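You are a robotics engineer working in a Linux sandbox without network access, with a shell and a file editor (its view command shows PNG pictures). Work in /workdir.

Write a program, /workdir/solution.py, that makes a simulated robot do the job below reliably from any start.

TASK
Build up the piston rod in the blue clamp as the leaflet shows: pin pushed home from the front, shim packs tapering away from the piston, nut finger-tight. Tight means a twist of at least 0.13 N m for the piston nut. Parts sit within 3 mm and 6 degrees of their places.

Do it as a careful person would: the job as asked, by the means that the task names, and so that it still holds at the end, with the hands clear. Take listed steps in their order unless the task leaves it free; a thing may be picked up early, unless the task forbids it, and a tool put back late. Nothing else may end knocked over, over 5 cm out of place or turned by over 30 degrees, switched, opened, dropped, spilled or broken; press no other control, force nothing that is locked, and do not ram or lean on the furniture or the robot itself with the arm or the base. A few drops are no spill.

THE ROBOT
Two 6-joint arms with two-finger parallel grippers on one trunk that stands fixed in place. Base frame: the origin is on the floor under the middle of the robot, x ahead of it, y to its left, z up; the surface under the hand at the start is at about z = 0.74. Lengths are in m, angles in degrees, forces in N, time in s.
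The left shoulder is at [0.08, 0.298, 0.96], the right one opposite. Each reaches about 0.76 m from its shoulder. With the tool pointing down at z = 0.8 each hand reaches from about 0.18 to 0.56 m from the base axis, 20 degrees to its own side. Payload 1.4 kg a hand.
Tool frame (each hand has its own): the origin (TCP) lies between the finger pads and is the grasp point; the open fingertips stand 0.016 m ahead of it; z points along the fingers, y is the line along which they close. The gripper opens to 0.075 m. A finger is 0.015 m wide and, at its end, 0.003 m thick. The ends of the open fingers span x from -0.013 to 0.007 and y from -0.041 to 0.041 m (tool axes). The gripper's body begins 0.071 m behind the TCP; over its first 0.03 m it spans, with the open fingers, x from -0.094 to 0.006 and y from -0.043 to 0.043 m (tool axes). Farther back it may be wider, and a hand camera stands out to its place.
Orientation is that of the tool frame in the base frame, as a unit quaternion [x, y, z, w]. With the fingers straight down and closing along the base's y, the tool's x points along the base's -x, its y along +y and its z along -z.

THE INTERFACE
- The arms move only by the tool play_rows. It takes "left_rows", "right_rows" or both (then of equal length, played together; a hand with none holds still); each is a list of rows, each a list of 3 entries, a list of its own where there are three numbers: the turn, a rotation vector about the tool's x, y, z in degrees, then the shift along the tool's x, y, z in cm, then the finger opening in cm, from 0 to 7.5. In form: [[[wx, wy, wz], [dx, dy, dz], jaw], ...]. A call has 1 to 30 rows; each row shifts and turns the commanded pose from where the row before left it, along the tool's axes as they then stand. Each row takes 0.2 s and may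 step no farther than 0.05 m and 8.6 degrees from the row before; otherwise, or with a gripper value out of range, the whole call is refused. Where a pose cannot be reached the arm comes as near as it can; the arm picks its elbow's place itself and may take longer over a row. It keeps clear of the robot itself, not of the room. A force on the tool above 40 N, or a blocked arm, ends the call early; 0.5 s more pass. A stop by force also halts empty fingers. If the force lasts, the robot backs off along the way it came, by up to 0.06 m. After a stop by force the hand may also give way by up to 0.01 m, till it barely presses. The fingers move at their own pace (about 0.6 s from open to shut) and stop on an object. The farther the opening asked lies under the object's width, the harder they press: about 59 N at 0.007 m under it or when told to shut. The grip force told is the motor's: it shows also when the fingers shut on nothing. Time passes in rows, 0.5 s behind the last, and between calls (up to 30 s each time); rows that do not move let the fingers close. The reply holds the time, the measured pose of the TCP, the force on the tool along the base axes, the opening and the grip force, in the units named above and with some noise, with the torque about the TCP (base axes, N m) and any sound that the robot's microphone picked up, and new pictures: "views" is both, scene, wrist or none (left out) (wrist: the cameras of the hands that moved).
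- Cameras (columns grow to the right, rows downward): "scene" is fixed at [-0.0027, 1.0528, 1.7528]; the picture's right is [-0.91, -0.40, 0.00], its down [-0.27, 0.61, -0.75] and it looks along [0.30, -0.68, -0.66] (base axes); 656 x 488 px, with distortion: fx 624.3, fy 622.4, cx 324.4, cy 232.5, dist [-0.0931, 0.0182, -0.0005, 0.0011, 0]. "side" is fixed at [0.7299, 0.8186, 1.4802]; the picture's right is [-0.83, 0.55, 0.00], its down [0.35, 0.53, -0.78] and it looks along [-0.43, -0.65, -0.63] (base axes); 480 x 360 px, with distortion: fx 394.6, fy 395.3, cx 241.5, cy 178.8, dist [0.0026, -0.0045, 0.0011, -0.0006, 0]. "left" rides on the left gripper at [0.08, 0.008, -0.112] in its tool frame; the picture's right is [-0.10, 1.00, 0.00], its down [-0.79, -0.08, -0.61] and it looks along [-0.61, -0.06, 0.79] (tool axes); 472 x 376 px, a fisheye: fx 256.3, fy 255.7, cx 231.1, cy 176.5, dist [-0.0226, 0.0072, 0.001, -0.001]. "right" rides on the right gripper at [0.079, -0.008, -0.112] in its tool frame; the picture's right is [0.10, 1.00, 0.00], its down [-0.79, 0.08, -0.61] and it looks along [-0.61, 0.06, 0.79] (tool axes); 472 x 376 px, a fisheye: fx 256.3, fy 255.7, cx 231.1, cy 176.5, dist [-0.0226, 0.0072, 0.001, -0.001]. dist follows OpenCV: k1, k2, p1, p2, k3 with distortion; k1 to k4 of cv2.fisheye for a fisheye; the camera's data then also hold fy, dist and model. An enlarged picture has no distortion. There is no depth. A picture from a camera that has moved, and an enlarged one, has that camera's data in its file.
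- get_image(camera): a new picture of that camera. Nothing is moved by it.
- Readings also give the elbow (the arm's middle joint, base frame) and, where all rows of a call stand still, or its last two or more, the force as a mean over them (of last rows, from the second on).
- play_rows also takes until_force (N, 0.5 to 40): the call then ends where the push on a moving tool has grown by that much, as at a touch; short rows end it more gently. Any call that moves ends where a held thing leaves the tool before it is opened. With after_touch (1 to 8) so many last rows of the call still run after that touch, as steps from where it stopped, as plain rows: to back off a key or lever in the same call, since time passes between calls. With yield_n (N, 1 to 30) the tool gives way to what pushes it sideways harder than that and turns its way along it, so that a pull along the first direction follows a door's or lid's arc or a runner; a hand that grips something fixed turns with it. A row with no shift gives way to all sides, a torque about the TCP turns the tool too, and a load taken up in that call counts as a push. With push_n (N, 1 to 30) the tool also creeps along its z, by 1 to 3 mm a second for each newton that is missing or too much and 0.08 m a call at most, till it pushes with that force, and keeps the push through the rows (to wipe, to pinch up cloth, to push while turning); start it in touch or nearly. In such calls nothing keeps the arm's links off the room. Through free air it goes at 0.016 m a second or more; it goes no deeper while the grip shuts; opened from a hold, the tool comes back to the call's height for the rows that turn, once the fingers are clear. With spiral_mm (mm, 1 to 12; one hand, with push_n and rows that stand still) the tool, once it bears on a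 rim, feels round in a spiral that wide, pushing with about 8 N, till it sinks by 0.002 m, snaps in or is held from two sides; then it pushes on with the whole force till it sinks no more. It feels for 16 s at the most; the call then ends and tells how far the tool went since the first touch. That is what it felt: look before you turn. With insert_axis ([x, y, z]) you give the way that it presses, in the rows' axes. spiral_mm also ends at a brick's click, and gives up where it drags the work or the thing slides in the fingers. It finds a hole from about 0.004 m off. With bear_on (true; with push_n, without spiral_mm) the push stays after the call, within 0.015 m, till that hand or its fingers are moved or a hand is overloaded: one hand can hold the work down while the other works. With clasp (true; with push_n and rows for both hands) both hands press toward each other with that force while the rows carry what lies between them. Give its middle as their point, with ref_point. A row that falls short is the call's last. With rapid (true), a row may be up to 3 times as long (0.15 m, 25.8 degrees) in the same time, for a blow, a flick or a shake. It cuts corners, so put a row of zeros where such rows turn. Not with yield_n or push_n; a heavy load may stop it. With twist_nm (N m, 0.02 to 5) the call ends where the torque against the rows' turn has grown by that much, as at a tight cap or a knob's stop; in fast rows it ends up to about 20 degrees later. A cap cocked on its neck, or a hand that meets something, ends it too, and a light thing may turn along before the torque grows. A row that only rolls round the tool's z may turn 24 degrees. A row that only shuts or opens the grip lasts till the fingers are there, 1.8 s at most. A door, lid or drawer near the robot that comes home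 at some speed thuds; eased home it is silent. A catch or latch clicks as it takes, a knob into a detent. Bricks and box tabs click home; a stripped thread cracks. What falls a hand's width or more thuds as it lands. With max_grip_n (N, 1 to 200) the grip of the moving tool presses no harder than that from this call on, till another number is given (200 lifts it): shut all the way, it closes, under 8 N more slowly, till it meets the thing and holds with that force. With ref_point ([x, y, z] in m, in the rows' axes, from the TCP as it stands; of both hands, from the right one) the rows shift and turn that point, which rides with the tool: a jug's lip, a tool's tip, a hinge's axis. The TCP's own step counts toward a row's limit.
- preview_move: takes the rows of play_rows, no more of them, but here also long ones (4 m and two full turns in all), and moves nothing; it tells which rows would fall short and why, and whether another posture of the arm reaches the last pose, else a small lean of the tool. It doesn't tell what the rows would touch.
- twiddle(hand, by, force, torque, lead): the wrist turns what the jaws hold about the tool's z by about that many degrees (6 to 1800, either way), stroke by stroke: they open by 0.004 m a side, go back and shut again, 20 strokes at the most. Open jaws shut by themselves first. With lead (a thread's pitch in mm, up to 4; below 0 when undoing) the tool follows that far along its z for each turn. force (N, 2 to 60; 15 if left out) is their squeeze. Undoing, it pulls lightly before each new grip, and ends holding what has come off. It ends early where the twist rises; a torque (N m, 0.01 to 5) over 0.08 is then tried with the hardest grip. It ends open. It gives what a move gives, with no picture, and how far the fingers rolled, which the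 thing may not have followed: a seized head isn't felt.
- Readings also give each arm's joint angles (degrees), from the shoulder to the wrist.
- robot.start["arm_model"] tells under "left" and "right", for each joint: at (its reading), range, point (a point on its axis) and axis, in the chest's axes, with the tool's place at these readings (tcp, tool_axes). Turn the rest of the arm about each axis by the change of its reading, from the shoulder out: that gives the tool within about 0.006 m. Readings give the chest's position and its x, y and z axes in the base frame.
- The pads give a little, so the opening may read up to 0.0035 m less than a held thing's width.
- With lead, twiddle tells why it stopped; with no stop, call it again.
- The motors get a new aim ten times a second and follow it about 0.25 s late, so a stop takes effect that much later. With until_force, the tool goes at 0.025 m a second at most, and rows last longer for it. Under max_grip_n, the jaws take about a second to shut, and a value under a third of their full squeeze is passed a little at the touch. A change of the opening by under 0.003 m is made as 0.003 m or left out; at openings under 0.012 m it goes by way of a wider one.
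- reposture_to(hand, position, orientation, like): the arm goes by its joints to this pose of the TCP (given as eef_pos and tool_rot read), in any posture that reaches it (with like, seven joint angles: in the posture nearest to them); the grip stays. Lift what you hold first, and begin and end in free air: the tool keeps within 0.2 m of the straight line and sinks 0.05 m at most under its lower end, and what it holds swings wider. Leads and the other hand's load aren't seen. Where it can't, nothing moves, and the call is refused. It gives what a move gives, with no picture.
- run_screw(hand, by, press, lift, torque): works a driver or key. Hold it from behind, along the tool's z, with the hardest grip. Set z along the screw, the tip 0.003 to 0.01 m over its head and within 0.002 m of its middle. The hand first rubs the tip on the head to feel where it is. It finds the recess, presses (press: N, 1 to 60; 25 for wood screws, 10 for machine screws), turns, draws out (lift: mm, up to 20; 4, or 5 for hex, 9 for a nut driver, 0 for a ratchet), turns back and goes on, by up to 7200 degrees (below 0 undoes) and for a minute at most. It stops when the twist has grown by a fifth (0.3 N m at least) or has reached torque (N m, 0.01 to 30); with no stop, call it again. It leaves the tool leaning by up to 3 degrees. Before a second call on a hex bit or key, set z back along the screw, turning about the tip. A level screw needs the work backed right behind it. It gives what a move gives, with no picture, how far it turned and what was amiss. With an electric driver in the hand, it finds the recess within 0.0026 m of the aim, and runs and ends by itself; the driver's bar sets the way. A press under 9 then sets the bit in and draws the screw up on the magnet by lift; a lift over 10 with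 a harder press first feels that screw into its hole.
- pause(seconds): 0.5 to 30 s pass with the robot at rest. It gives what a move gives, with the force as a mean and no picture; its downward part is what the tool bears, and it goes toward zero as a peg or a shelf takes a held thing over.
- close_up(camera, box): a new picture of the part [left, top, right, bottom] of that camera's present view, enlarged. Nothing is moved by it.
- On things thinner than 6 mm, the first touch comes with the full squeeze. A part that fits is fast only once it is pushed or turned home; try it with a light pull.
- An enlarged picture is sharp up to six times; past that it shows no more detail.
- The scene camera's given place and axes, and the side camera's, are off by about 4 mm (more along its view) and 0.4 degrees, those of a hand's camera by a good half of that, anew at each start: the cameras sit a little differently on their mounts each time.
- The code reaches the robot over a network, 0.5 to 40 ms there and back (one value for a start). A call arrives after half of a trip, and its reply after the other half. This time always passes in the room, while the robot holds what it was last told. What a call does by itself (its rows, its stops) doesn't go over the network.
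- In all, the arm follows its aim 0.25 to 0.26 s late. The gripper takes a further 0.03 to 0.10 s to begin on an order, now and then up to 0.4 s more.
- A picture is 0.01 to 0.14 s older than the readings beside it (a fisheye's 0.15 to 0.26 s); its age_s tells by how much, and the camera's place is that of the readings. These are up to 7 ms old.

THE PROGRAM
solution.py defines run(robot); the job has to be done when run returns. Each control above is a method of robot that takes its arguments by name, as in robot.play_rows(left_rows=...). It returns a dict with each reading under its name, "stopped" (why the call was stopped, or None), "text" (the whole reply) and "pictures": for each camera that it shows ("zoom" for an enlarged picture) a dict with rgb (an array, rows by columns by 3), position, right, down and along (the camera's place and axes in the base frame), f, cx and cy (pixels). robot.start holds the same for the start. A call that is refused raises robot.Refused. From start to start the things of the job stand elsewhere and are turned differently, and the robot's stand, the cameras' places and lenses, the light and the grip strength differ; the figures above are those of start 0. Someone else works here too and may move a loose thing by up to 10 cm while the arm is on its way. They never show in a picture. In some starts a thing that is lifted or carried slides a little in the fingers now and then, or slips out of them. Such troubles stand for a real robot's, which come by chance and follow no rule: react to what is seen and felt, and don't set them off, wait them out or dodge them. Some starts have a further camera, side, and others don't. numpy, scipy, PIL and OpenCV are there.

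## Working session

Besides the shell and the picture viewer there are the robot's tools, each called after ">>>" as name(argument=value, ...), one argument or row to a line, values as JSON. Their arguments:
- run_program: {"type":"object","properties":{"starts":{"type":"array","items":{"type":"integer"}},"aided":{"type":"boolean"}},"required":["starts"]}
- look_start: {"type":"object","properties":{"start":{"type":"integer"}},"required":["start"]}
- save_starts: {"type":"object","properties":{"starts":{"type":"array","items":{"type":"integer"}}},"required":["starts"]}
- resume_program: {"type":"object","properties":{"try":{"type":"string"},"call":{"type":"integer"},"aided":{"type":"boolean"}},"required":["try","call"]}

Start 0 reads:
t: 0.0
left_eef_pos: [0.3425, 0.2651, 0.981]
left_tool_rot: [0.0, 1.0, 0.002, 0.0]
left_contact_force: [-0.3, -0.5, -0.3]
left_torque: [-0.02, 0.02, 0.02]
left_grip_width: 0.075
left_grasp_force: 0.0
left_joint angles: [6.2, 12.3, 0.0, 90.7, 77.0, 90.2, 6.3]
left_elbow: [0.1361, 0.2919, 1.2181]
right_eef_pos: [0.2933, -0.4121, 0.9805]
right_tool_rot: [0.002, 1.0, -0.005, 0.002]
right_contact_force: [0.2, -1.3, 0.6]
right_torque: [0.0, -0.02, 0.03]
right_grip_width: 0.075
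right_grasp_force: 0.1
right_joint angles: [-21.8, 5.5, 0.0, 98.6, 75.5, 90.5, -21.5]
right_elbow: [0.102, -0.3171, 1.223]
chest position: [-0.0, 0.0, 0.96]
chest axes: [[1.0, -0.0002, 0.0], [0.0002, 1.0, 0.0], [0.0, 0.0, 1.0]]
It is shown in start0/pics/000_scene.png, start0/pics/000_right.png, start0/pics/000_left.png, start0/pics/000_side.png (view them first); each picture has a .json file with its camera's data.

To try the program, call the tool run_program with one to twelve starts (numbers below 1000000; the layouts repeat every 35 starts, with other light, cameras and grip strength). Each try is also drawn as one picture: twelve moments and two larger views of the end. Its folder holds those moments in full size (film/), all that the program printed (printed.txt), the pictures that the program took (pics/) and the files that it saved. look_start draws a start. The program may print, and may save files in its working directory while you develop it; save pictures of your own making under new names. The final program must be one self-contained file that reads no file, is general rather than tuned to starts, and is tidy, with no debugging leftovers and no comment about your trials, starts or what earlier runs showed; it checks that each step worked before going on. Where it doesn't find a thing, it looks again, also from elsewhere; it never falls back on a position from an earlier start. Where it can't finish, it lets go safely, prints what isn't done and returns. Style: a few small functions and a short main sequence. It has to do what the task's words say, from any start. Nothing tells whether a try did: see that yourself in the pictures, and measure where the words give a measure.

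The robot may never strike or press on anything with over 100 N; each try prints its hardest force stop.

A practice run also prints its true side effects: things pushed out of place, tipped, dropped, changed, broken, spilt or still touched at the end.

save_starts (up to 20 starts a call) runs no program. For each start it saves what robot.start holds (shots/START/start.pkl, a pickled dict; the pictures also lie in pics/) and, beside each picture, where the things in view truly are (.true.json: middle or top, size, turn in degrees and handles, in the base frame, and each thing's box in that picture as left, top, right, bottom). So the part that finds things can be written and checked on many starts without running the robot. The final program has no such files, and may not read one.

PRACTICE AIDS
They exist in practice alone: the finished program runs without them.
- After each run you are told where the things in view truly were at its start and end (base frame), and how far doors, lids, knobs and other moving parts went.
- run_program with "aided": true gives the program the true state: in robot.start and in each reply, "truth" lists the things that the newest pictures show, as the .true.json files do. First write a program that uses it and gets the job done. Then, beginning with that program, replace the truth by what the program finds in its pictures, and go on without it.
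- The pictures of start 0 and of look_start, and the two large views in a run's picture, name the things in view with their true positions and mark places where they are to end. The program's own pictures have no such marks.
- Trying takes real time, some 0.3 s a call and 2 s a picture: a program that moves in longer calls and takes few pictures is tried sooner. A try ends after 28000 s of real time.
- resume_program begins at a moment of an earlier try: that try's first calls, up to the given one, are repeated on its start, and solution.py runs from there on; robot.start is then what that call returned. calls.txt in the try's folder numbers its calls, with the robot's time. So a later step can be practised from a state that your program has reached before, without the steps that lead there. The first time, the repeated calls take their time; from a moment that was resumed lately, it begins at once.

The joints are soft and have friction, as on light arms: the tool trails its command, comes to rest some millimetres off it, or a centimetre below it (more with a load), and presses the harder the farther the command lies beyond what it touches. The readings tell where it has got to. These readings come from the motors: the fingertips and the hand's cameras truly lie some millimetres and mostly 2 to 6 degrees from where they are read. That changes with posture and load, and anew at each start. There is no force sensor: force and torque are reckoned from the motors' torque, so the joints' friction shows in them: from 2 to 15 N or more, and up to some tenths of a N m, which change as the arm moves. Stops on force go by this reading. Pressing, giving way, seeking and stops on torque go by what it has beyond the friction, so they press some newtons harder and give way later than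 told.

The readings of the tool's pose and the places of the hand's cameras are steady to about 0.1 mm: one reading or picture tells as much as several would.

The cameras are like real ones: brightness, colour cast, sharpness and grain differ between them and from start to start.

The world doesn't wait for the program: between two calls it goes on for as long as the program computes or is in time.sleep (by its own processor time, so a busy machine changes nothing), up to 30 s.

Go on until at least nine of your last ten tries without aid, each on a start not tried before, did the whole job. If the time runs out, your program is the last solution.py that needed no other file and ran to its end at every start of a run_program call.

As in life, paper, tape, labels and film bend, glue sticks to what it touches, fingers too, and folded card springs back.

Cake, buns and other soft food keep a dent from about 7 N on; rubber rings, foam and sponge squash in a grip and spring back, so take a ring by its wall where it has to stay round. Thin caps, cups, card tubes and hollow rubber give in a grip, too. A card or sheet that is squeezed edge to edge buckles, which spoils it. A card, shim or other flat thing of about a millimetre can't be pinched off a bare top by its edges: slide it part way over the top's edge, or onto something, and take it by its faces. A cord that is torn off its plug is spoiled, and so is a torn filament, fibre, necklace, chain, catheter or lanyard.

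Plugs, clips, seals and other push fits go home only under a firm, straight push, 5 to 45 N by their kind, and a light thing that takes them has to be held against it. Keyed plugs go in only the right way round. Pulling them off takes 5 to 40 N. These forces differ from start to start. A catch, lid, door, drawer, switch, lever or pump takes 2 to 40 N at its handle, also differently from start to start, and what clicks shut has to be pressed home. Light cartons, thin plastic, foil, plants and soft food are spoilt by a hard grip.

```bash
cd /workdir; ls -laR . | head -50; cat start0/pics/*.json; nproc; free -g; python3 -V
```

```text
.:
total 16
drwxr-xr-x  4 agent agent 4096 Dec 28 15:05 .
drwxr-xr-x 22 root  root  4096 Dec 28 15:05 ..
drwxr-xr-x  2 agent agent 4096 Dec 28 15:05 pics
drwxr-xr-x  3 agent agent 4096 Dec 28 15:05 start0

./pics:
total 8
drwxr-xr-x 2 agent agent 4096 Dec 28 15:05 .
drwxr-xr-x 4 agent agent 4096 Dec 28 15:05 ..

./start0:
total 12
drwxr-xr-x 3 agent agent 4096 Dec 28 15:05 .
drwxr-xr-x 4 agent agent 4096 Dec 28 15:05 ..
drwxr-xr-x 2 agent agent 4096 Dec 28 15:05 pics

./start0/pics:
total 1324
drwxr-xr-x 2 agent agent   4096 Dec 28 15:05 .
drwxr-xr-x 3 agent agent   4096 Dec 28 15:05 ..
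-rw-r--r-- 1 agent agent    272 Jan  1  1970 000_left.json
-rw-r--r-- 1 agent agent 259286 Jan  1  1970 000_left.png
-rw-r--r-- 1 agent agent    275 Jan  1  1970 000_right.json
-rw-r--r-- 1 agent agent 274446 Jan  1  1970 000_right.png
-rw-r--r-- 1 agent agent    278 Jan  1  1970 000_scene.json
-rw-r--r-- 1 agent agent 512569 Jan  1  1970 000_scene.png
-rw-r--r-- 1 agent agent    277 Jan  1  1970 000_side.json
-rw-r--r-- 1 agent agent 272911 Jan  1  1970 000_side.png
{"position": [0.2634, 0.2719, 1.0931], "right": [0.0958, 0.9954, 0.0049], "down": [0.7873, -0.0788, 0.6115], "along": [0.609, -0.0547, -0.7912], "f": 256.3, "cx": 231.1, "cy": 176.5, "fy": 255.7, "dist": [-0.0226, 0.0072, 0.001, -0.001], "model": "fisheye", "age_s": 0.25}{"position": [0.2129, -0.4183, 1.0929], "right": [-0.0943, 0.9955, -0.0093], "down": [0.7851, 0.0801, 0.6142], "along": [0.6122, 0.0506, -0.7891], "f": 256.3, "cx": 231.1, "cy": 176.5, "fy": 255.7, "dist": [-0.0226, 0.0072, 0.001, -0.001], "model": "fisheye", "age_s": 0.195}{"position": [-0.0027, 1.0528, 1.7528], "right": [-0.9149, -0.4037, 0.0], "down": [-0.268, 0.6074, -0.7478], "along": [0.3019, -0.6842, -0.6639], "f": 624.3, "cx": 324.4, "cy": 232.5, "fy": 622.4, "dist": [-0.0931, 0.0182, -0.0005, 0.0011, 0], "model": "radial", "age_s": 0.114}{"position": [0.7299, 0.8186, 1.4802], "right": [-0.8333, 0.5528, 0.0], "down": [0.3483, 0.5251, -0.7765], "along": [-0.4293, -0.6471, -0.6301], "f": 394.6, "cx": 241.5, "cy": 178.8, "fy": 395.3, "dist": [0.0026, -0.0045, 0.0011, -0.0006, 0], "model": "radial", "age_s": 0.111}2
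               total        used        free      shared  buff/cache   available
Mem:               3           0           3           0           0           3
Swap:              0           0           0
Python 3.13.15
```

View /workdir/start0/pics/000_scene.png

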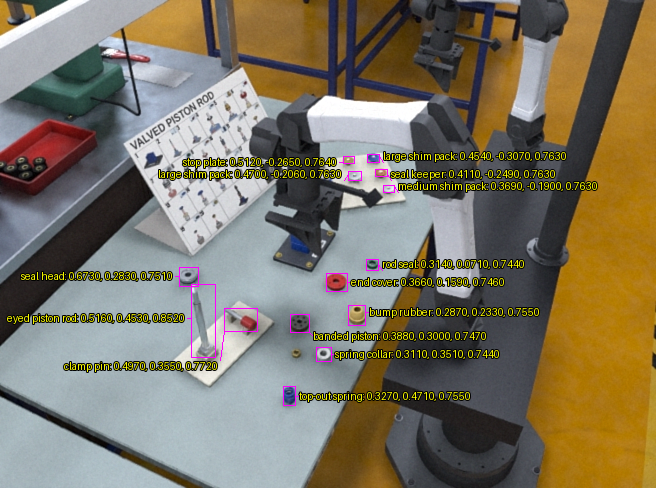

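View /workdir/start0/pics/000_right.png

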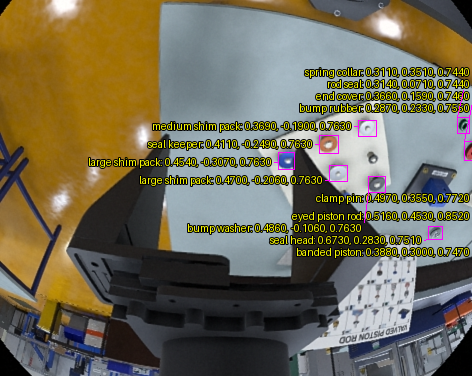

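View /workdir/start0/pics/000_left.png

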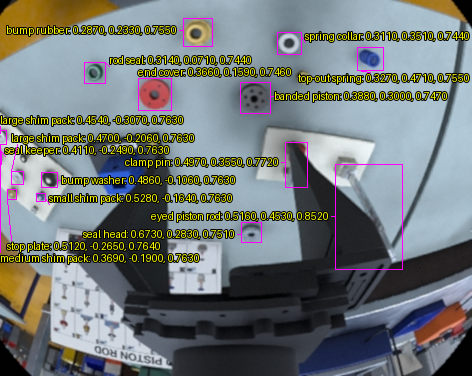

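View /workdir/start0/pics/000_side.png

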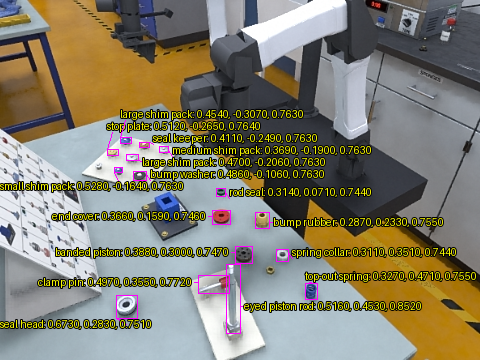

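>>> save_starts(
  starts=[0,1,2,3,4,5,6,7,8,9,10,11,12,13,14,15,16,17,18,19],
)

```text
shots/0: start.pkl, pics/000_scene.true.json, pics/000_right.true.json, pics/000_left.true.json, pics/000_side.true.json
shots/1: start.pkl, pics/000_scene.true.json, pics/000_right.true.json, pics/000_left.true.json, pics/000_side.true.json
shots/2: start.pkl, pics/000_scene.true.json, pics/000_right.true.json, pics/000_left.true.json, pics/000_side.true.json
shots/3: start.pkl, pics/000_scene.true.json, pics/000_right.true.json, pics/000_left.true.json, pics/000_side.true.json
shots/4: start.pkl, pics/000_scene.true.json, pics/000_right.true.json, pics/000_left.true.json, pics/000_side.true.json
shots/5: start.pkl, pics/000_scene.true.json, pics/000_right.true.json, pics/000_left.true.json, pics/000_side.true.json
shots/6: start.pkl, pics/000_scene.true.json, pics/000_right.true.json, pics/000_left.true.json, pics/000_side.true.json
shots/7: start.pkl, pics/000_scene.true.json, pics/000_right.true.json, pics/000_left.true.json, pics/000_side.true.json
shots/8: start.pkl, pics/000_scene.true.json, pics/000_right.true.json, pics/000_left.true.json, pics/000_side.true.json
shots/9: start.pkl, pics/000_scene.true.json, pics/000_right.true.json, pics/000_left.true.json, pics/000_side.true.json
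shots/10: start.pkl, pics/000_scene.true.json, pics/000_right.true.json, pics/000_left.true.json, pics/000_side.true.json
shots/11: start.pkl, pics/000_scene.true.json, pics/000_right.true.json, pics/000_left.true.json, pics/000_side.true.json
shots/12: start.pkl, pics/000_scene.true.json, pics/000_right.true.json, pics/000_left.true.json, pics/000_side.true.json
shots/13: start.pkl, pics/000_scene.true.json, pics/000_right.true.json, pics/000_left.true.json, pics/000_side.true.json
shots/14: start.pkl, pics/000_scene.true.json, pics/000_right.true.json, pics/000_left.true.json, pics/000_side.true.json
shots/15: start.pkl, pics/000_scene.true.json, pics/000_right.true.json, pics/000_left.true.json, pics/000_side.true.json
shots/16: start.pkl, pics/000_scene.true.json, pics/000_right.true.json, pics/000_left.true.json, pics/000_side.true.json
shots/17: start.pkl, pics/000_scene.true.json, pics/000_right.true.json, pics/000_left.true.json, pics/000_side.true.json
shots/18: start.pkl, pics/000_scene.true.json, pics/000_right.true.json, pics/000_left.true.json, pics/000_side.true.json
shots/19: start.pkl, pics/000_scene.true.json, pics/000_right.true.json, pics/000_left.true.json, pics/000_side.true.json
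```

```bash
cd /workdir; ls; ls -R shots/0; cat shots/0/pics/*scene*.true.json
```

```text
pics
shots
start0
shots/0:
pics
start.pkl

shots/0/pics:
000_left.json
000_left.png
000_left.true.json
000_right.json
000_right.png
000_right.true.json
000_scene.json
000_scene.png
000_scene.true.json
000_side.json
000_side.png
000_side.true.json
{"time_s": 0.0, "things": [{"name": "eyed piston rod", "centre": [0.516, 0.453, 0.852], "size": [0.024, 0.02, 0.204], "yaw": -101.0, "tilt": 0, "foot_top_z": [0.75, 0.954], "box": [191, 284, 215, 357]}, {"name": "clamp pin", "centre": [0.497, 0.355, 0.772], "size": [0.022, 0.078, 0.022], "yaw": -101.0, "tilt": 0, "foot_top_z": [0.761, 0.783], "box": [224, 308, 257, 331]}, {"name": "bump washer", "centre": [0.486, -0.106, 0.763], "size": [0.038, 0.038, 0.003], "yaw": -54.0, "tilt": 0, "foot_top_z": [0.762, 0.765]}, {"name": "bump rubber", "centre": [0.287, 0.233, 0.755], "size": [0.036, 0.036, 0.03], "yaw": -47.0, "tilt": 0, "foot_top_z": [0.74, 0.77], "box": [348, 305, 365, 325]}, {"name": "end cover", "centre": [0.366, 0.159, 0.746], "size": [0.046, 0.046, 0.012], "yaw": 50.0, "tilt": 0, "foot_top_z": [0.74, 0.752], "box": [326, 273, 347, 291]}, {"name": "seal head", "centre": [0.673, 0.283, 0.751], "size": [0.04, 0.04, 0.022], "yaw": 22.0, "tilt": 0, "foot_top_z": [0.74, 0.762], "box": [179, 267, 198, 286]}, {"name": "rod seal", "centre": [0.314, 0.071, 0.744], "size": [0.026, 0.026, 0.009], "yaw": -46.0, "tilt": 0, "foot_top_z": [0.74, 0.749], "box": [366, 259, 378, 270]}, {"name": "seal keeper", "centre": [0.411, -0.249, 0.763], "size": [0.032, 0.032, 0.003], "yaw": -54.0, "tilt": 0, "foot_top_z": [0.762, 0.765], "box": [375, 169, 387, 176]}, {"name": "top-out spring", "centre": [0.327, 0.471, 0.755], "size": [0.023, 0.023, 0.03], "yaw":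 113.0, "tilt": 0, "foot_top_z": [0.74, 0.77], "box": [283, 386, 295, 405]}, {"name": "spring collar", "centre": [0.311, 0.351, 0.744], "size": [0.028, 0.028, 0.009], "yaw": -98.0, "tilt": 0, "foot_top_z": [0.74, 0.749], "box": [316, 347, 331, 361]}, {"name": "stop plate", "centre": [0.512, -0.265, 0.764], "size": [0.03, 0.03, 0.004], "yaw": -54.0, "tilt": 0, "foot_top_z": [0.762, 0.766], "box": [343, 156, 354, 163]}, {"name": "small shim pack", "centre": [0.528, -0.164, 0.763], "size": [0.023, 0.023, 0.002], "yaw": -54.0, "tilt": 0, "foot_top_z": [0.762, 0.764]}, {"name": "large shim pack", "centre": [0.454, -0.307, 0.763], "size": [0.035, 0.035, 0.002], "yaw": -54.0, "tilt": 0, "foot_top_z": [0.762, 0.764], "box": [367, 154, 379, 162]}, {"name": "banded piston", "centre": [0.388, 0.3, 0.747], "size": [0.04, 0.04, 0.014], "yaw": 71.0, "tilt": 0, "foot_top_z": [0.74, 0.754], "box": [290, 314, 309, 332]}, {"name": "large shim pack", "centre": [0.47, -0.206, 0.763], "size": [0.035, 0.035, 0.002], "yaw": -54.0, "tilt": 0, "foot_top_z": [0.762, 0.764], "box": [348, 171, 361, 180]}, {"name": "medium shim pack", "centre": [0.369, -0.19, 0.763], "size": [0.028, 0.028, 0.002], "yaw": -54.0, "tilt": 0, "foot_top_z": [0.762, 0.764], "box": [383, 185, 394, 192]}]}
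```

>>> save_starts(
  starts=[20,21,22,23,24,25,26,27,28,29,30,31,32,33,34,35,36],
)

```text
shots/20: start.pkl, pics/000_scene.true.json, pics/000_right.true.json, pics/000_left.true.json, pics/000_side.true.json
shots/21: start.pkl, pics/000_scene.true.json, pics/000_right.true.json, pics/000_left.true.json, pics/000_side.true.json
shots/22: start.pkl, pics/000_scene.true.json, pics/000_right.true.json, pics/000_left.true.json, pics/000_side.true.json
shots/23: start.pkl, pics/000_scene.true.json, pics/000_right.true.json, pics/000_left.true.json, pics/000_side.true.json
shots/24: start.pkl, pics/000_scene.true.json, pics/000_right.true.json, pics/000_left.true.json, pics/000_side.true.json
shots/25: start.pkl, pics/000_scene.true.json, pics/000_right.true.json, pics/000_left.true.json, pics/000_side.true.json
shots/26: start.pkl, pics/000_scene.true.json, pics/000_right.true.json, pics/000_left.true.json, pics/000_side.true.json
shots/27: start.pkl, pics/000_scene.true.json, pics/000_right.true.json, pics/000_left.true.json, pics/000_side.true.json
shots/28: start.pkl, pics/000_scene.true.json, pics/000_right.true.json, pics/000_left.true.json, pics/000_side.true.json
shots/29: start.pkl, pics/000_scene.true.json, pics/000_right.true.json, pics/000_left.true.json, pics/000_side.true.json
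shots/30: start.pkl, pics/000_scene.true.json, pics/000_right.true.json, pics/000_left.true.json, pics/000_side.true.json
shots/31: start.pkl, pics/000_scene.true.json, pics/000_right.true.json, pics/000_left.true.json, pics/000_side.true.json
shots/32: start.pkl, pics/000_scene.true.json, pics/000_right.true.json, pics/000_left.true.json, pics/000_side.true.json
shots/33: start.pkl, pics/000_scene.true.json, pics/000_right.true.json, pics/000_left.true.json, pics/000_side.true.json
shots/34: start.pkl, pics/000_scene.true.json, pics/000_right.true.json, pics/000_left.true.json, pics/000_side.true.json
shots/35: start.pkl, pics/000_scene.true.json, pics/000_right.true.json, pics/000_left.true.json, pics/000_side.true.json
shots/36: start.pkl, pics/000_scene.true.json, pics/000_right.true.json, pics/000_left.true.json, pics/000_side.true.json
```

```bash
cd /workdir; python3 -c "
import pickle,json,glob
d=pickle.load(open('shots/0/start.pkl','rb'))
for k,v in d.items():
    if k=='pictures':
        for c,p in v.items(): print(c,{a:(b if a!='rgb' else b.shape) for a,b in p.items()})
    else: print(k,repr(v))
for s in [0,1,2]:
    T={}
    for f in glob.glob(f'shots/{s}/pics/*.true.json'):
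        j=json.load(open(f))
        for t in j['things']:
            T[(t['name'],tuple(t['centre']))]=t
        print(j.keys())
    for k,t in sorted(T.items()): print({a:b for a,b in t.items() if a!='box'})
    print()
"; pip list 2>/dev/null
```

```text
stopped None
text 't: 0.0\nleft_eef_pos: [0.3425, 0.2651, 0.981]\nleft_tool_rot: [0.0, 1.0, 0.002, 0.0]\nleft_contact_force: [-0.3, -0.5, -0.3]\nleft_torque: [-0.02, 0.02, 0.02]\nleft_grip_width: 0.075\nleft_grasp_force: 0.0\nleft_joint angles: [6.2, 12.3, 0.0, 90.7, 77.0, 90.2, 6.3]\nleft_elbow: [0.1361, 0.2919, 1.2181]\nright_eef_pos: [0.2933, -0.4121, 0.9805]\nright_tool_rot: [0.002, 1.0, -0.005, 0.002]\nright_contact_force: [0.2, -1.3, 0.6]\nright_torque: [0.0, -0.02, 0.03]\nright_grip_width: 0.075\nright_grasp_force: 0.1\nright_joint angles: [-21.8, 5.5, 0.0, 98.6, 75.5, 90.5, -21.5]\nright_elbow: [0.102, -0.3171, 1.223]\nchest position: [-0.0, 0.0, 0.96]\nchest axes: [[1.0, -0.0002, 0.0], [0.0002, 1.0, 0.0], [0.0, 0.0, 1.0]]'
t 0.0
left_eef_pos [0.3425, 0.2651, 0.981]
left_tool_rot [0.0, 1.0, 0.002, 0.0]
left_contact_force [-0.3, -0.5, -0.3]
left_torque [-0.02, 0.02, 0.02]
left_grip_width 0.075
left_grasp_force 0.0
left_joint angles [6.2, 12.3, 0.0, 90.7, 77.0, 90.2, 6.3]
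left_elbow [0.1361, 0.2919, 1.2181]
right_eef_pos [0.2933, -0.4121, 0.9805]
right_tool_rot [0.002, 1.0, -0.005, 0.002]
right_contact_force [0.2, -1.3, 0.6]
right_torque [0.0, -0.02, 0.03]
right_grip_width 0.075
right_grasp_force 0.1
right_joint angles [-21.8, 5.5, 0.0, 98.6, 75.5, 90.5, -21.5]
right_elbow [0.102, -0.3171, 1.223]
chest position [-0.0, 0.0, 0.96]
chest axes [[1.0, -0.0002, 0.0], [0.0002, 1.0, 0.0], [0.0, 0.0, 1.0]]
scene {'position': array([-0.0027,  1.0528,  1.7528]), 'right': array([-0.9149, -0.4037,  0.    ]), 'down': array([-0.268 ,  0.6074, -0.7478]), 'along': array([ 0.3019, -0.6842, -0.6639]), 'f': 624.3, 'cx': 324.4, 'cy': 232.5, 'fy': 622.4, 'dist': array([-0.0931,  0.0182, -0.0005,  0.0011,  0.    ]), 'model': 'radial', 'age_s': 0.114, 'rgb': (488, 656, 3)}
right {'position': array([ 0.2129, -0.4183,  1.0929]), 'right': array([-0.0943,  0.9955, -0.0093]), 'down': array([0.7851, 0.0801, 0.6142]), 'along': array([ 0.6122,  0.0506, -0.7891]), 'f': 256.3, 'cx': 231.1, 'cy': 176.5, 'fy': 255.7, 'dist': array([-0.0226,  0.0072,  0.001 , -0.001 ]), 'model': 'fisheye', 'age_s': 0.195, 'rgb': (376, 472, 3)}
left {'position': array([0.2634, 0.2719, 1.0931]), 'right': array([0.0958, 0.9954, 0.0049]), 'down': array([ 0.7873, -0.0788,  0.6115]), 'along': array([ 0.609 , -0.0547, -0.7912]), 'f': 256.3, 'cx': 231.1, 'cy': 176.5, 'fy': 255.7, 'dist': array([-0.0226,  0.0072,  0.001 , -0.001 ]), 'model': 'fisheye', 'age_s': 0.25, 'rgb': (376, 472, 3)}
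side {'position': array([0.7299, 0.8186, 1.4802]), 'right': array([-0.8333,  0.5528,  0.    ]), 'down': array([ 0.3483,  0.5251, -0.7765]), 'along': array([-0.4293, -0.6471, -0.6301]), 'f': 394.6, 'cx': 241.5, 'cy': 178.8, 'fy': 395.3, 'dist': array([ 0.0026, -0.0045,  0.0011, -0.0006,  0.    ]), 'model': 'radial', 'age_s': 0.111, 'rgb': (360, 480, 3)}
arm_model {'left': {'at': [6.21, 12.3, 0.0, 90.74, 76.99, 90.22, 6.27], 'range': [[-148.0, 173.0], [-88.0, 118.0], [0.0, 0.0], [2.0, 175.0], [-88.0, 88.0], [2.0, 178.0], [-118.0, 118.0]], 'point': [[0.06, 0.3, -0.0409], [0.0799, 0.2978, 0.0], [0.0799, 0.2978, 0.0], [0.1358, 0.2917, 0.2579], [0.3865, 0.2645, 0.2611], [0.4258, 0.2602, 0.1871], [0.3865, 0.2646, 0.1518]], 'axis': [[0.0, 0.0, -1.0], [0.1081, 0.9941, 0.0], [0.0, 0.0, 0.0], [0.1081, 0.9941, 0.0], [0.1081, 0.9941, 0.0], [0.9941, -0.1081, -0.0005], [0.0001, -0.0038, 1.0]], 'slides': [False, False, False, False, False, False, False], 'tcp': [0.3425, 0.2651, 0.0208], 'tool_axes': [[-1.0, -0.0011, 0.0001], [-0.0011, 1.0, 0.0038], [-0.0001, 0.0038, -1.0]]}, 'right': {'at': [-21.76, 5.5, 0.0, 98.63, 75.46, 90.46, -21.54], 'range': [[-148.0, 173.0], [-88.0, 118.0], [0.0, 0.0], [2.0, 175.0], [-88.0, 88.0], [2.0, 178.0], [-118.0, 118.0]], 'point': [[0.06, -0.3, -0.0409], [0.0786, -0.3074, 0.0], [0.0786, -0.3074, 0.0], [0.1021, -0.3168, 0.2628], [0.3363, -0.4103, 0.2611], [0.3735, -0.4251, 0.1874], [0.3369, -0.4109, 0.1518]], 'axis': [[0.0, 0.0, 1.0], [0.3707, 0.9287, 0.0], [0.0, 0.0, 0.0], [0.3707, 0.9287, 0.0], [0.3707, 0.9287, 0.0], [-0.9287, 0.3707, -0.007], [0.0035, -0.0101, -0.9999]], 'slides': [False, False, False, False, False, False, False], 'tcp': [0.2934, -0.412, 0.0207], 'tool_axes': [[-1.0, 0.0038, -0.0035], [0.0039, 0.9999, -0.0101], [0.0035, -0.0101, -0.9999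]]}}
dict_keys(['time_s', 'things'])
dict_keys(['time_s', 'things'])
dict_keys(['time_s', 'things'])
dict_keys(['time_s', 'things'])
{'name': 'banded piston', 'centre': [0.388, 0.3, 0.747], 'size': [0.04, 0.04, 0.014], 'yaw': 71.0, 'tilt': 0, 'foot_top_z': [0.74, 0.754]}
{'name': 'bump rubber', 'centre': [0.287, 0.233, 0.755], 'size': [0.036, 0.036, 0.03], 'yaw': -47.0, 'tilt': 0, 'foot_top_z': [0.74, 0.77]}
{'name': 'bump washer', 'centre': [0.486, -0.106, 0.763], 'size': [0.038, 0.038, 0.003], 'yaw': -54.0, 'tilt': 0, 'foot_top_z': [0.762, 0.765]}
{'name': 'clamp pin', 'centre': [0.497, 0.355, 0.772], 'size': [0.022, 0.078, 0.022], 'yaw': -101.0, 'tilt': 0, 'foot_top_z': [0.761, 0.783]}
{'name': 'end cover', 'centre': [0.366, 0.159, 0.746], 'size': [0.046, 0.046, 0.012], 'yaw': 50.0, 'tilt': 0, 'foot_top_z': [0.74, 0.752]}
{'name': 'eyed piston rod', 'centre': [0.516, 0.453, 0.852], 'size': [0.024, 0.02, 0.204], 'yaw': -101.0, 'tilt': 0, 'foot_top_z': [0.75, 0.954]}
{'name': 'large shim pack', 'centre': [0.454, -0.307, 0.763], 'size': [0.035, 0.035, 0.002], 'yaw': -54.0, 'tilt': 0, 'foot_top_z': [0.762, 0.764]}
{'name': 'large shim pack', 'centre': [0.47, -0.206, 0.763], 'size': [0.035, 0.035, 0.002], 'yaw': -54.0, 'tilt': 0, 'foot_top_z': [0.762, 0.764]}
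{'name': 'medium shim pack', 'centre': [0.369, -0.19, 0.763], 'size': [0.028, 0.028, 0.002], 'yaw': -54.0, 'tilt': 0, 'foot_top_z': [0.762, 0.764]}
{'name': 'rod seal', 'centre': [0.314, 0.071, 0.744], 'size': [0.026, 0.026, 0.009], 'yaw': -46.0, 'tilt': 0, 'foot_top_z': [0.74, 0.749]}
{'name': 'seal head', 'centre': [0.673, 0.283, 0.751], 'size': [0.04, 0.04, 0.022], 'yaw': 22.0, 'tilt': 0, 'foot_top_z': [0.74, 0.762]}
{'name': 'seal keeper', 'centre': [0.411, -0.249, 0.763], 'size': [0.032, 0.032, 0.003], 'yaw': -54.0, 'tilt': 0, 'foot_top_z': [0.762, 0.765]}
{'name': 'small shim pack', 'centre': [0.528, -0.164, 0.763], 'size': [0.023, 0.023, 0.002], 'yaw': -54.0, 'tilt': 0, 'foot_top_z': [0.762, 0.764]}
{'name': 'spring collar', 'centre': [0.311, 0.351, 0.744], 'size': [0.028, 0.028, 0.009], 'yaw': -98.0, 'tilt': 0, 'foot_top_z': [0.74, 0.749]}
{'name': 'stop plate', 'centre': [0.512, -0.265, 0.764], 'size': [0.03, 0.03, 0.004], 'yaw': -54.0, 'tilt': 0, 'foot_top_z': [0.762, 0.766]}
{'name': 'top-out spring', 'centre': [0.327, 0.471, 0.755], 'size': [0.023, 0.023, 0.03], 'yaw': 113.0, 'tilt': 0, 'foot_top_z': [0.74, 0.77]}

dict_keys(['time_s', 'things'])
dict_keys(['time_s', 'things'])
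dict_keys(['time_s', 'things'])
dict_keys(['time_s', 'things'])
{'name': 'banded piston', 'centre': [0.37, 0.209, 0.747], 'size': [0.04, 0.04, 0.014], 'yaw': -121.0, 'tilt': 0, 'foot_top_z': [0.74, 0.754]}
{'name': 'bump rubber', 'centre': [0.403, 0.407, 0.755], 'size': [0.036, 0.036, 0.03], 'yaw': -39.0, 'tilt': 0, 'foot_top_z': [0.74, 0.77]}
{'name': 'bump washer', 'centre': [0.421, -0.219, 0.763], 'size': [0.038, 0.038, 0.003], 'yaw': -84.0, 'tilt': 0, 'foot_top_z': [0.762, 0.765]}
{'name': 'clamp pin', 'centre': [0.471, 0.155, 0.772], 'size': [0.022, 0.078, 0.022], 'yaw': -91.0, 'tilt': 0, 'foot_top_z': [0.761, 0.783]}
{'name': 'end cover', 'centre': [0.262, 0.028, 0.746], 'size': [0.046, 0.046, 0.012], 'yaw': -64.0, 'tilt': 0, 'foot_top_z': [0.74, 0.752]}
{'name': 'eyed piston rod', 'centre': [0.471, 0.256, 0.852], 'size': [0.024, 0.02, 0.204], 'yaw': -91.0, 'tilt': 0, 'foot_top_z': [0.75, 0.954]}
{'name': 'large shim pack', 'centre': [0.292, -0.377, 0.763], 'size': [0.035, 0.035, 0.002], 'yaw': -84.0, 'tilt': 0, 'foot_top_z': [0.762, 0.764]}
{'name': 'large shim pack', 'centre': [0.356, -0.298, 0.763], 'size': [0.035, 0.035, 0.002], 'yaw': -84.0, 'tilt': 0, 'foot_top_z': [0.762, 0.764]}
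{'name': 'medium shim pack', 'centre': [0.277, -0.233, 0.763], 'size': [0.028, 0.028, 0.002], 'yaw': -84.0, 'tilt': 0, 'foot_top_z': [0.762, 0.764]}
{'name': 'rod seal', 'centre': [0.324, -0.117, 0.744], 'size': [0.026, 0.026, 0.009], 'yaw': -105.0, 'tilt': 0, 'foot_top_z': [0.74, 0.749]}
{'name': 'seal head', 'centre': [0.234, 0.396, 0.751], 'size': [0.04, 0.04, 0.022], 'yaw': 117.0, 'tilt': 0, 'foot_top_z': [0.74, 0.762]}
{'name': 'seal keeper', 'centre': [0.285, -0.305, 0.763], 'size': [0.032, 0.032, 0.003], 'yaw': -84.0, 'tilt': 0, 'foot_top_z': [0.762, 0.765]}
{'name': 'small shim pack', 'centre': [0.428, -0.29, 0.763], 'size': [0.023, 0.023, 0.002], 'yaw': -84.0, 'tilt': 0, 'foot_top_z': [0.762, 0.764]}
{'name': 'spring collar', 'centre': [0.329, 0.117, 0.744], 'size': [0.028, 0.028, 0.009], 'yaw': -11.0, 'tilt': 0, 'foot_top_z': [0.74, 0.749]}
{'name': 'stop plate', 'centre': [0.364, -0.369, 0.764], 'size': [0.03, 0.03, 0.004], 'yaw': -84.0, 'tilt': 0, 'foot_top_z': [0.762, 0.766]}
{'name': 'top-out spring', 'centre': [0.541, -0.049, 0.755], 'size': [0.023, 0.023, 0.03], 'yaw': -131.0, 'tilt': 0, 'foot_top_z': [0.74, 0.77]}

dict_keys(['time_s', 'things'])
dict_keys(['time_s', 'things'])
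dict_keys(['time_s', 'things'])
dict_keys(['time_s', 'things'])
{'name': 'banded piston', 'centre': [0.374, 0.363, 0.747], 'size': [0.04, 0.04, 0.014], 'yaw': -86.0, 'tilt': 0, 'foot_top_z': [0.74, 0.754]}
{'name': 'bump rubber', 'centre': [0.43, 0.615, 0.755], 'size': [0.036, 0.036, 0.03], 'yaw': -116.0, 'tilt': 0, 'foot_top_z': [0.74, 0.77]}
{'name': 'bump washer', 'centre': [0.489, -0.062, 0.763], 'size': [0.038, 0.038, 0.003], 'yaw': -59.0, 'tilt': 0, 'foot_top_z': [0.762, 0.765]}
{'name': 'clamp pin', 'centre': [0.564, 0.315, 0.772], 'size': [0.022, 0.078, 0.022], 'yaw': -63.0, 'tilt': 0, 'foot_top_z': [0.761, 0.783]}
{'name': 'end cover', 'centre': [0.688, -0.028, 0.746], 'size': [0.046, 0.046, 0.012], 'yaw': -53.0, 'tilt': 0, 'foot_top_z': [0.74, 0.752]}
{'name': 'eyed piston rod', 'centre': [0.518, 0.403, 0.852], 'size': [0.024, 0.02, 0.204], 'yaw': -63.0, 'tilt': 0, 'foot_top_z': [0.75, 0.954]}
{'name': 'large shim pack', 'centre': [0.438, -0.26, 0.763], 'size': [0.035, 0.035, 0.002], 'yaw': -59.0, 'tilt': 0, 'foot_top_z': [0.762, 0.764]}
{'name': 'large shim pack', 'centre': [0.464, -0.161, 0.763], 'size': [0.035, 0.035, 0.002], 'yaw': -59.0, 'tilt': 0, 'foot_top_z': [0.762, 0.764]}
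{'name': 'medium shim pack', 'centre': [0.365, -0.135, 0.763], 'size': [0.028, 0.028, 0.002], 'yaw': -59.0, 'tilt': 0, 'foot_top_z': [0.762, 0.764]}
{'name': 'rod seal', 'centre': [0.354, 0.241, 0.744], 'size': [0.026, 0.026, 0.009], 'yaw': 15.0, 'tilt': 0, 'foot_top_z': [0.74, 0.749]}
{'name': 'seal head', 'centre': [0.695, 0.521, 0.751], 'size': [0.04, 0.04, 0.022], 'yaw': -83.0, 'tilt': 0, 'foot_top_z': [0.74, 0.762]}
{'name': 'seal keeper', 'centre': [0.402, -0.197, 0.763], 'size': [0.032, 0.032, 0.003], 'yaw': -59.0, 'tilt': 0, 'foot_top_z': [0.762, 0.765]}
{'name': 'small shim pack', 'centre': [0.526, -0.124, 0.763], 'size': [0.023, 0.023, 0.002], 'yaw': -59.0, 'tilt': 0, 'foot_top_z': [0.762, 0.764]}
{'name': 'spring collar', 'centre': [0.464, 0.514, 0.744], 'size': [0.028, 0.028, 0.009], 'yaw': 58.0, 'tilt': 0, 'foot_top_z': [0.74, 0.749]}
{'name': 'stop plate', 'centre': [0.5, -0.223, 0.764], 'size': [0.03, 0.03, 0.004], 'yaw': -59.0, 'tilt': 0, 'foot_top_z': [0.762, 0.766]}
{'name': 'top-out spring', 'centre': [0.368, 0.163, 0.755], 'size': [0.023, 0.023, 0.03], 'yaw': -54.0, 'tilt': 0, 'foot_top_z': [0.74, 0.77]}
```

```bash
cd /workdir; cat > solution.py <<'E'
import numpy as np, pickle
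from PIL import Image
def run(robot):
    print(robot.start.get('truth'))
    print([a for a in dir(robot)])
    def cu(name,cam,box):
        r=robot.close_up(camera=cam,box=box)
        p=r['pictures']['zoom']
        print(name,r['text'],{a:(b if a!='rgb' else b.shape) for a,b in p.items()}, list(r.keys()))
        Image.fromarray(p['rgb']).save(name+'.png')
    cu('leaf','scene',[110,60,300,260])
    cu('leaf1','scene',[120,110,220,200])
    cu('leaf2','scene',[190,65,290,160])
    cu('leaf3','scene',[150,170,250,260])
    cu('leaf4','scene',[200,130,300,220])
    cu('clamp','side',[130,175,210,240])
    cu('rod','side',[175,255,275,360])
    cu('board','side',[90,125,180,200])
    cu('parts','side',[200,180,330,310])
E
```

```text
(no output)
```

>>> run_program(
  starts=[0],
  aided=true,
)

```text
start 0: the program ran to its end; ended at 2 s after 9 calls; force stops 0; side effects: none; picture: runs/003_start0/film.png
truly, at the start (base frame, m): eyed piston rod middle [0.516, 0.453, 0.852], turned -101.0 degrees; clamp pin middle [0.497, 0.355, 0.772], turned -101.0 degrees; bump washer middle [0.486, -0.106, 0.763], turned -54.0 degrees; bump rubber middle [0.287, 0.233, 0.755], turned -47.0 degrees; end cover middle [0.366, 0.159, 0.746], turned 50.0 degrees; seal head middle [0.673, 0.283, 0.751], turned 22.0 degrees; rod seal middle [0.314, 0.071, 0.744], turned -46.0 degrees; seal keeper middle [0.411, -0.249, 0.763], turned -54.0 degrees; top-out spring middle [0.327, 0.471, 0.755], turned 113.0 degrees; spring collar middle [0.311, 0.351, 0.744], turned -98.0 degrees; stop plate middle [0.512, -0.265, 0.764], turned -54.0 degrees; small shim pack middle [0.528, -0.164, 0.763], turned -54.0 degrees; large shim pack middle [0.454, -0.307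, 0.763], turned -54.0 degrees; banded piston middle [0.388, 0.3, 0.747], turned 71.0 degrees; large shim pack middle [0.47, -0.206, 0.763], turned -54.0 degrees; medium shim pack middle [0.369, -0.19, 0.763], turned -54.0 degrees
truly, at the end (base frame, m): eyed piston rod middle [0.516, 0.453, 0.852], turned -101.0 degrees; clamp pin middle [0.497, 0.355, 0.772], turned -101.0 degrees; bump washer middle [0.486, -0.106, 0.763], turned -54.0 degrees; bump rubber middle [0.287, 0.233, 0.755], turned -47.0 degrees; end cover middle [0.366, 0.159, 0.746], turned 50.0 degrees; seal head middle [0.673, 0.283, 0.751], turned 22.0 degrees; rod seal middle [0.314, 0.071, 0.744], turned -46.0 degrees; seal keeper middle [0.411, -0.249, 0.763], turned -54.0 degrees; top-out spring middle [0.327, 0.471, 0.755], turned 113.0 degrees; spring collar middle [0.311, 0.351, 0.744], turned -98.0 degrees; stop plate middle [0.512, -0.265, 0.764], turned -54.0 degrees; small shim pack middle [0.528, -0.164, 0.763], turned -54.0 degrees; large shim pack middle [0.454, -0.307, 0.763], turned -54.0 degrees; banded piston middle [0.388, 0.3, 0.747], turned 71.0 degrees; large shim pack middle [0.47, -0.206, 0.763], turned -54.0 degrees; medium shim pack middle [0.369, -0.19, 0.763], turned -54.0 degrees
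89, 656, 3)} ['stopped', 'text', '5.04 times; it has an f, cx and cy of its own', 'truth', 'pictures']
leaf3 5.37 times; it has an f, cx and cy of its own {'position': array([-0.0027,  1.0528,  1.7528]), 'right': array([-0.9149, -0.4037,  0.    ]), 'down': array([-0.268 ,  0.6074, -0.7478]), 'along': array([ 0.3019, -0.6842, -0.6639]), 'f': 3350.3, 'cx': 1000.2, 'cy': 339.3, 'age_s': 0.123, 'rgb': (489, 656, 3)} ['stopped', 'text', '5.37 times; it has an f, cx and cy of its own', 'truth', 'pictures']
leaf4 5.38 times; it has an f, cx and cy of its own {'position': array([-0.0027,  1.0528,  1.7528]), 'right': array([-0.9149, -0.4037,  0.    ]), 'down': array([-0.268 ,  0.6074, -0.7478]), 'along': array([ 0.3019, -0.6842, -0.6639]), 'f': 3356.8, 'cx': 730.1, 'cy': 556.1, 'age_s': 0.121, 'rgb': (489, 656, 3)} ['stopped', 'text', '5.38 times; it has an f, cx and cy of its own', 'truth', 'pictures']
clamp 5.53 times; it has an f, cx and cy of its own {'position': array([0.7299, 0.8186, 1.4802]), 'right': array([-0.8333,  0.5528,  0.    ]), 'down': array([ 0.3483,  0.5251, -0.7765]), 'along': array([-0.4293, -0.6471, -0.6301]), 'f': 2181.8, 'cx': 635.0, 'cy': 20.9, 'age_s': 0.125, 'rgb': (358, 480, 3)} ['stopped', 'text', '5.53 times; it has an f, cx and cy of its own', 'truth', 'pictures']
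rod 3.43 times; it has an f, cx and cy of its own {'position': array([0.7299, 0.8186, 1.4802]), 'right': array([-0.8333,  0.5528,  0.    ]), 'down': array([ 0.3483,  0.5251, -0.7765]), 'along': array([-0.4293, -0.6471, -0.6301]), 'f': 1352.6, 'cx': 296.4, 'cy': -260.6, 'age_s': 0.123, 'rgb': (358, 480, 3)} ['stopped', 'text', '3.43 times; it has an f, cx and cy of its own', 'truth', 'pictures']
board 4.79 times; it has an f, cx and cy of its own {'position': array([0.7299, 0.8186, 1.4802]), 'right': array([-0.8333,  0.5528,  0.    ]), 'down': array([ 0.3483,  0.5251, -0.7765]), 'along': array([-0.4293, -0.6471, -0.6301]), 'f': 1889.4, 'cx': 749.6, 'cy': 257.2, 'age_s': 0.12, 'rgb': (358, 480, 3)} ['stopped', 'text', '4.79 times; it has an f, cx and cy of its own', 'truth', 'pictures']
parts 2.77 times; it has an f, cx and cy of its own {'position': array([0.7299, 0.8186, 1.4802]), 'right': array([-0.8333,  0.5528,  0.    ]), 'down': array([ 0.3483,  0.5251, -0.7765]), 'along': array([-0.4293, -0.6471, -0.6301]), 'f': 1091.6, 'cx': 174.9, 'cy': -3.5, 'age_s': 0.127, 'rgb': (358, 480, 3)} ['stopped', 'text', '2.77 times; it has an f, cx and cy of its own', 'truth', 'pictures']
```

```bash
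cd /workdir; ls -R runs/003_start0; head -c 5000 runs/003_start0/printed.txt; cat runs/003_start0/calls.txt
```

```text
runs/003_start0:
board.png
calls.txt
clamp.png
film
film.png
leaf.png
leaf1.png
leaf2.png
leaf3.png
leaf4.png
parts.png
pics
printed.txt
rod.png
solution.py

runs/003_start0/film:
00_0s.png
01_0s.png
02_0s.png
03_0s.png
04_0s.png
05_0s.png
06_2s.png
07_2s.png
08_2s.png
09_2s.png
10_2s.png
11_2s.png

runs/003_start0/pics:
000_left.json
000_left.png
000_right.json
000_right.png
000_scene.json
000_scene.png
000_side.json
000_side.png
001_zoom.json
001_zoom.png
002_zoom.json
002_zoom.png
003_zoom.json
003_zoom.png
004_zoom.json
004_zoom.png
005_zoom.json
005_zoom.png
006_zoom.json
006_zoom.png
007_zoom.json
007_zoom.png
008_zoom.json
008_zoom.png
009_zoom.json
009_zoom.png
[{'name': 'eyed piston rod', 'centre': [0.516, 0.453, 0.852], 'size': [0.024, 0.02, 0.204], 'yaw': -101.0, 'tilt': 0, 'foot_top_z': [0.75, 0.954]}, {'name': 'clamp pin', 'centre': [0.497, 0.355, 0.772], 'size': [0.022, 0.078, 0.022], 'yaw': -101.0, 'tilt': 0, 'foot_top_z': [0.761, 0.783]}, {'name': 'bump washer', 'centre': [0.486, -0.106, 0.763], 'size': [0.038, 0.038, 0.003], 'yaw': -54.0, 'tilt': 0, 'foot_top_z': [0.762, 0.765]}, {'name': 'bump rubber', 'centre': [0.287, 0.233, 0.755], 'size': [0.036, 0.036, 0.03], 'yaw': -47.0, 'tilt': 0, 'foot_top_z': [0.74, 0.77]}, {'name': 'end cover', 'centre': [0.366, 0.159, 0.746], 'size': [0.046, 0.046, 0.012], 'yaw': 50.0, 'tilt': 0, 'foot_top_z': [0.74, 0.752]}, {'name': 'seal head', 'centre': [0.673, 0.283, 0.751], 'size': [0.04, 0.04, 0.022], 'yaw': 22.0, 'tilt': 0, 'foot_top_z': [0.74, 0.762]}, {'name': 'rod seal', 'centre': [0.314, 0.071, 0.744], 'size': [0.026, 0.026, 0.009], 'yaw': -46.0, 'tilt': 0, 'foot_top_z': [0.74, 0.749]}, {'name':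 'seal keeper', 'centre': [0.411, -0.249, 0.763], 'size': [0.032, 0.032, 0.003], 'yaw': -54.0, 'tilt': 0, 'foot_top_z': [0.762, 0.765]}, {'name': 'top-out spring', 'centre': [0.327, 0.471, 0.755], 'size': [0.023, 0.023, 0.03], 'yaw': 113.0, 'tilt': 0, 'foot_top_z': [0.74, 0.77]}, {'name': 'spring collar', 'centre': [0.311, 0.351, 0.744], 'size': [0.028, 0.028, 0.009], 'yaw': -98.0, 'tilt': 0, 'foot_top_z': [0.74, 0.749]}, {'name': 'stop plate', 'centre': [0.512, -0.265, 0.764], 'size': [0.03, 0.03, 0.004], 'yaw': -54.0, 'tilt': 0, 'foot_top_z': [0.762, 0.766]}, {'name': 'small shim pack', 'centre': [0.528, -0.164, 0.763], 'size': [0.023, 0.023, 0.002], 'yaw': -54.0, 'tilt': 0, 'foot_top_z': [0.762, 0.764]}, {'name': 'large shim pack', 'centre': [0.454, -0.307, 0.763], 'size': [0.035, 0.035, 0.002], 'yaw': -54.0, 'tilt': 0, 'foot_top_z': [0.762, 0.764]}, {'name': 'banded piston', 'centre': [0.388, 0.3, 0.747], 'size': [0.04, 0.04, 0.014], 'yaw': 71.0, 'tilt': 0, 'foot_top_z': [0.74, 0.754]}, {'name': 'large shim pack', 'centre': [0.47, -0.206, 0.763], 'size': [0.035, 0.035, 0.002], 'yaw': -54.0, 'tilt': 0, 'foot_top_z': [0.762, 0.764]}, {'name': 'medium shim pack', 'centre': [0.369, -0.19, 0.763], 'size': [0.028, 0.028, 0.002], 'yaw': -54.0, 'tilt': 0, 'foot_top_z': [0.762, 0.764]}]
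['Refused', '__class__', '__delattr__', '__dict__', '__dir__', '__doc__', '__eq__', '__firstlineno__', '__format__', '__ge__', '__getattr__', '__getattribute__', '__getstate__', '__gt__', '__hash__', '__init__', '__init_subclass__', '__le__', '__lt__', '__module__', '__ne__', '__new__', '__reduce__', '__reduce_ex__', '__repr__', '__setattr__', '__sizeof__', '__static_attributes__', '__str__', '__subclasshook__', '__weakref__', '_answer', '_n', 'start']
leaf 2.39 times; it has an f, cx and cy of its own {'position': array([-0.0027,  1.0528,  1.7528]), 'right': array([-0.9149, -0.4037,  0.    ]), 'down': array([-0.268 ,  0.6074, -0.7478]), 'along': array([ 0.3019, -0.6842, -0.6639]), 'f': 1494.8, 'cx': 618.8, 'cy': 421.8, 'age_s': 0.131, 'rgb': (489, 656, 3)} ['stopped', 'text', '2.39 times; it has an f, cx and cy of its own', 'truth', 'pictures']
leaf1 5.32 times; it has an f, cx and cy of its own {'position': array([-0.0027,  1.0528,  1.7528]), 'right': array([-0.9149, -0.4037,  0.    ]), 'down': array([-0.268 ,  0.6074, -0.7478]), 'along': array([ 0.3019, -0.6842, -0.6639]), 'f': 3321.1, 'cx': 1158.4, 'cy': 662.8, 'age_s': 0.118, 'rgb': (489, 656, 3)} ['stopped', 'text', '5.32 times; it has an f, cx and cy of its own', 'truth', 'pictures']
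leaf2 5.04 times; it has an f, cx and cy of its own {'position': array([-0.0027,  1.0528,  1.7528]), 'right': array([-0.9149, -0.4037,  0.    ]), 'down': array([-0.268 ,  0.6074, -0.7478]), 'along': array([ 0.3019, -0.6842, -0.6639]), 'f': 3144.5, 'cx': 757.1, 'cy': 855.6, 'age_s': 0.116, 'rgb': (489, 656, 3)} ['stopped', 'text', '5.04 times; it has an f, cx and cy of its own', 'truth', 'pictures']
leaf3 5.37 times; it has an f, cx and cy of its own {'position': array([-0.0027,  1.0528,  1.7528]), 'right': array([-0.9149, -0.4037,  0.    ]), 'down': array([-0.268 ,  0.6074, -0.7478]), 'along': array([ 0.3019, -0.6842, -0.6639]), 'f': 3350.3, 'cx': 1000.2, 'cy': 339.3, 'age_s': 0.123, 'rgb': (489, 656, 3)} ['stopped', 'text', '5.37 times; it has an f, cx and cy of its own', 'truth', 'pictures']
leaf4 5.38 times; it has an f, cx and cy of its own {'position': array([-0.0027,  1.0528,  1.7528]), 'right': array([-0.9149, -0.4037,  0.    ]), 'down': array([-0.268 ,  0.6074, -0.7478]), 'along': array([ 0.3019, -0.6842, -0.6639]), 'f': 3356.8, 'cx': 730.1, 'cy': 556.1, 'age_s': 0.121, 'rgb': (489, 656, 3)} ['stopped', 'text', '5.38 times; it has an f, cx and cy of its own', 'truth', 'pictures']
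clamp 5.53 times; it has an f, cx and cy of its own {'position': array([0.7299, 0.8186, 1.4802]), 'right': array([-0.8333,  0.5528,  0.    ]), 'down': array([ 0.3483,  0.5251, -0.7765]), 'along': array([-0.4293, -0.6471, -0.631 0.1 s close_up
2 0.3 s close_up
3 0.5 s close_up
4 0.7 s close_up
5 1.0 s close_up
6 1.2 s close_up
7 1.3 s close_up
8 1.5 s close_up
9 1.6 s close_up
```

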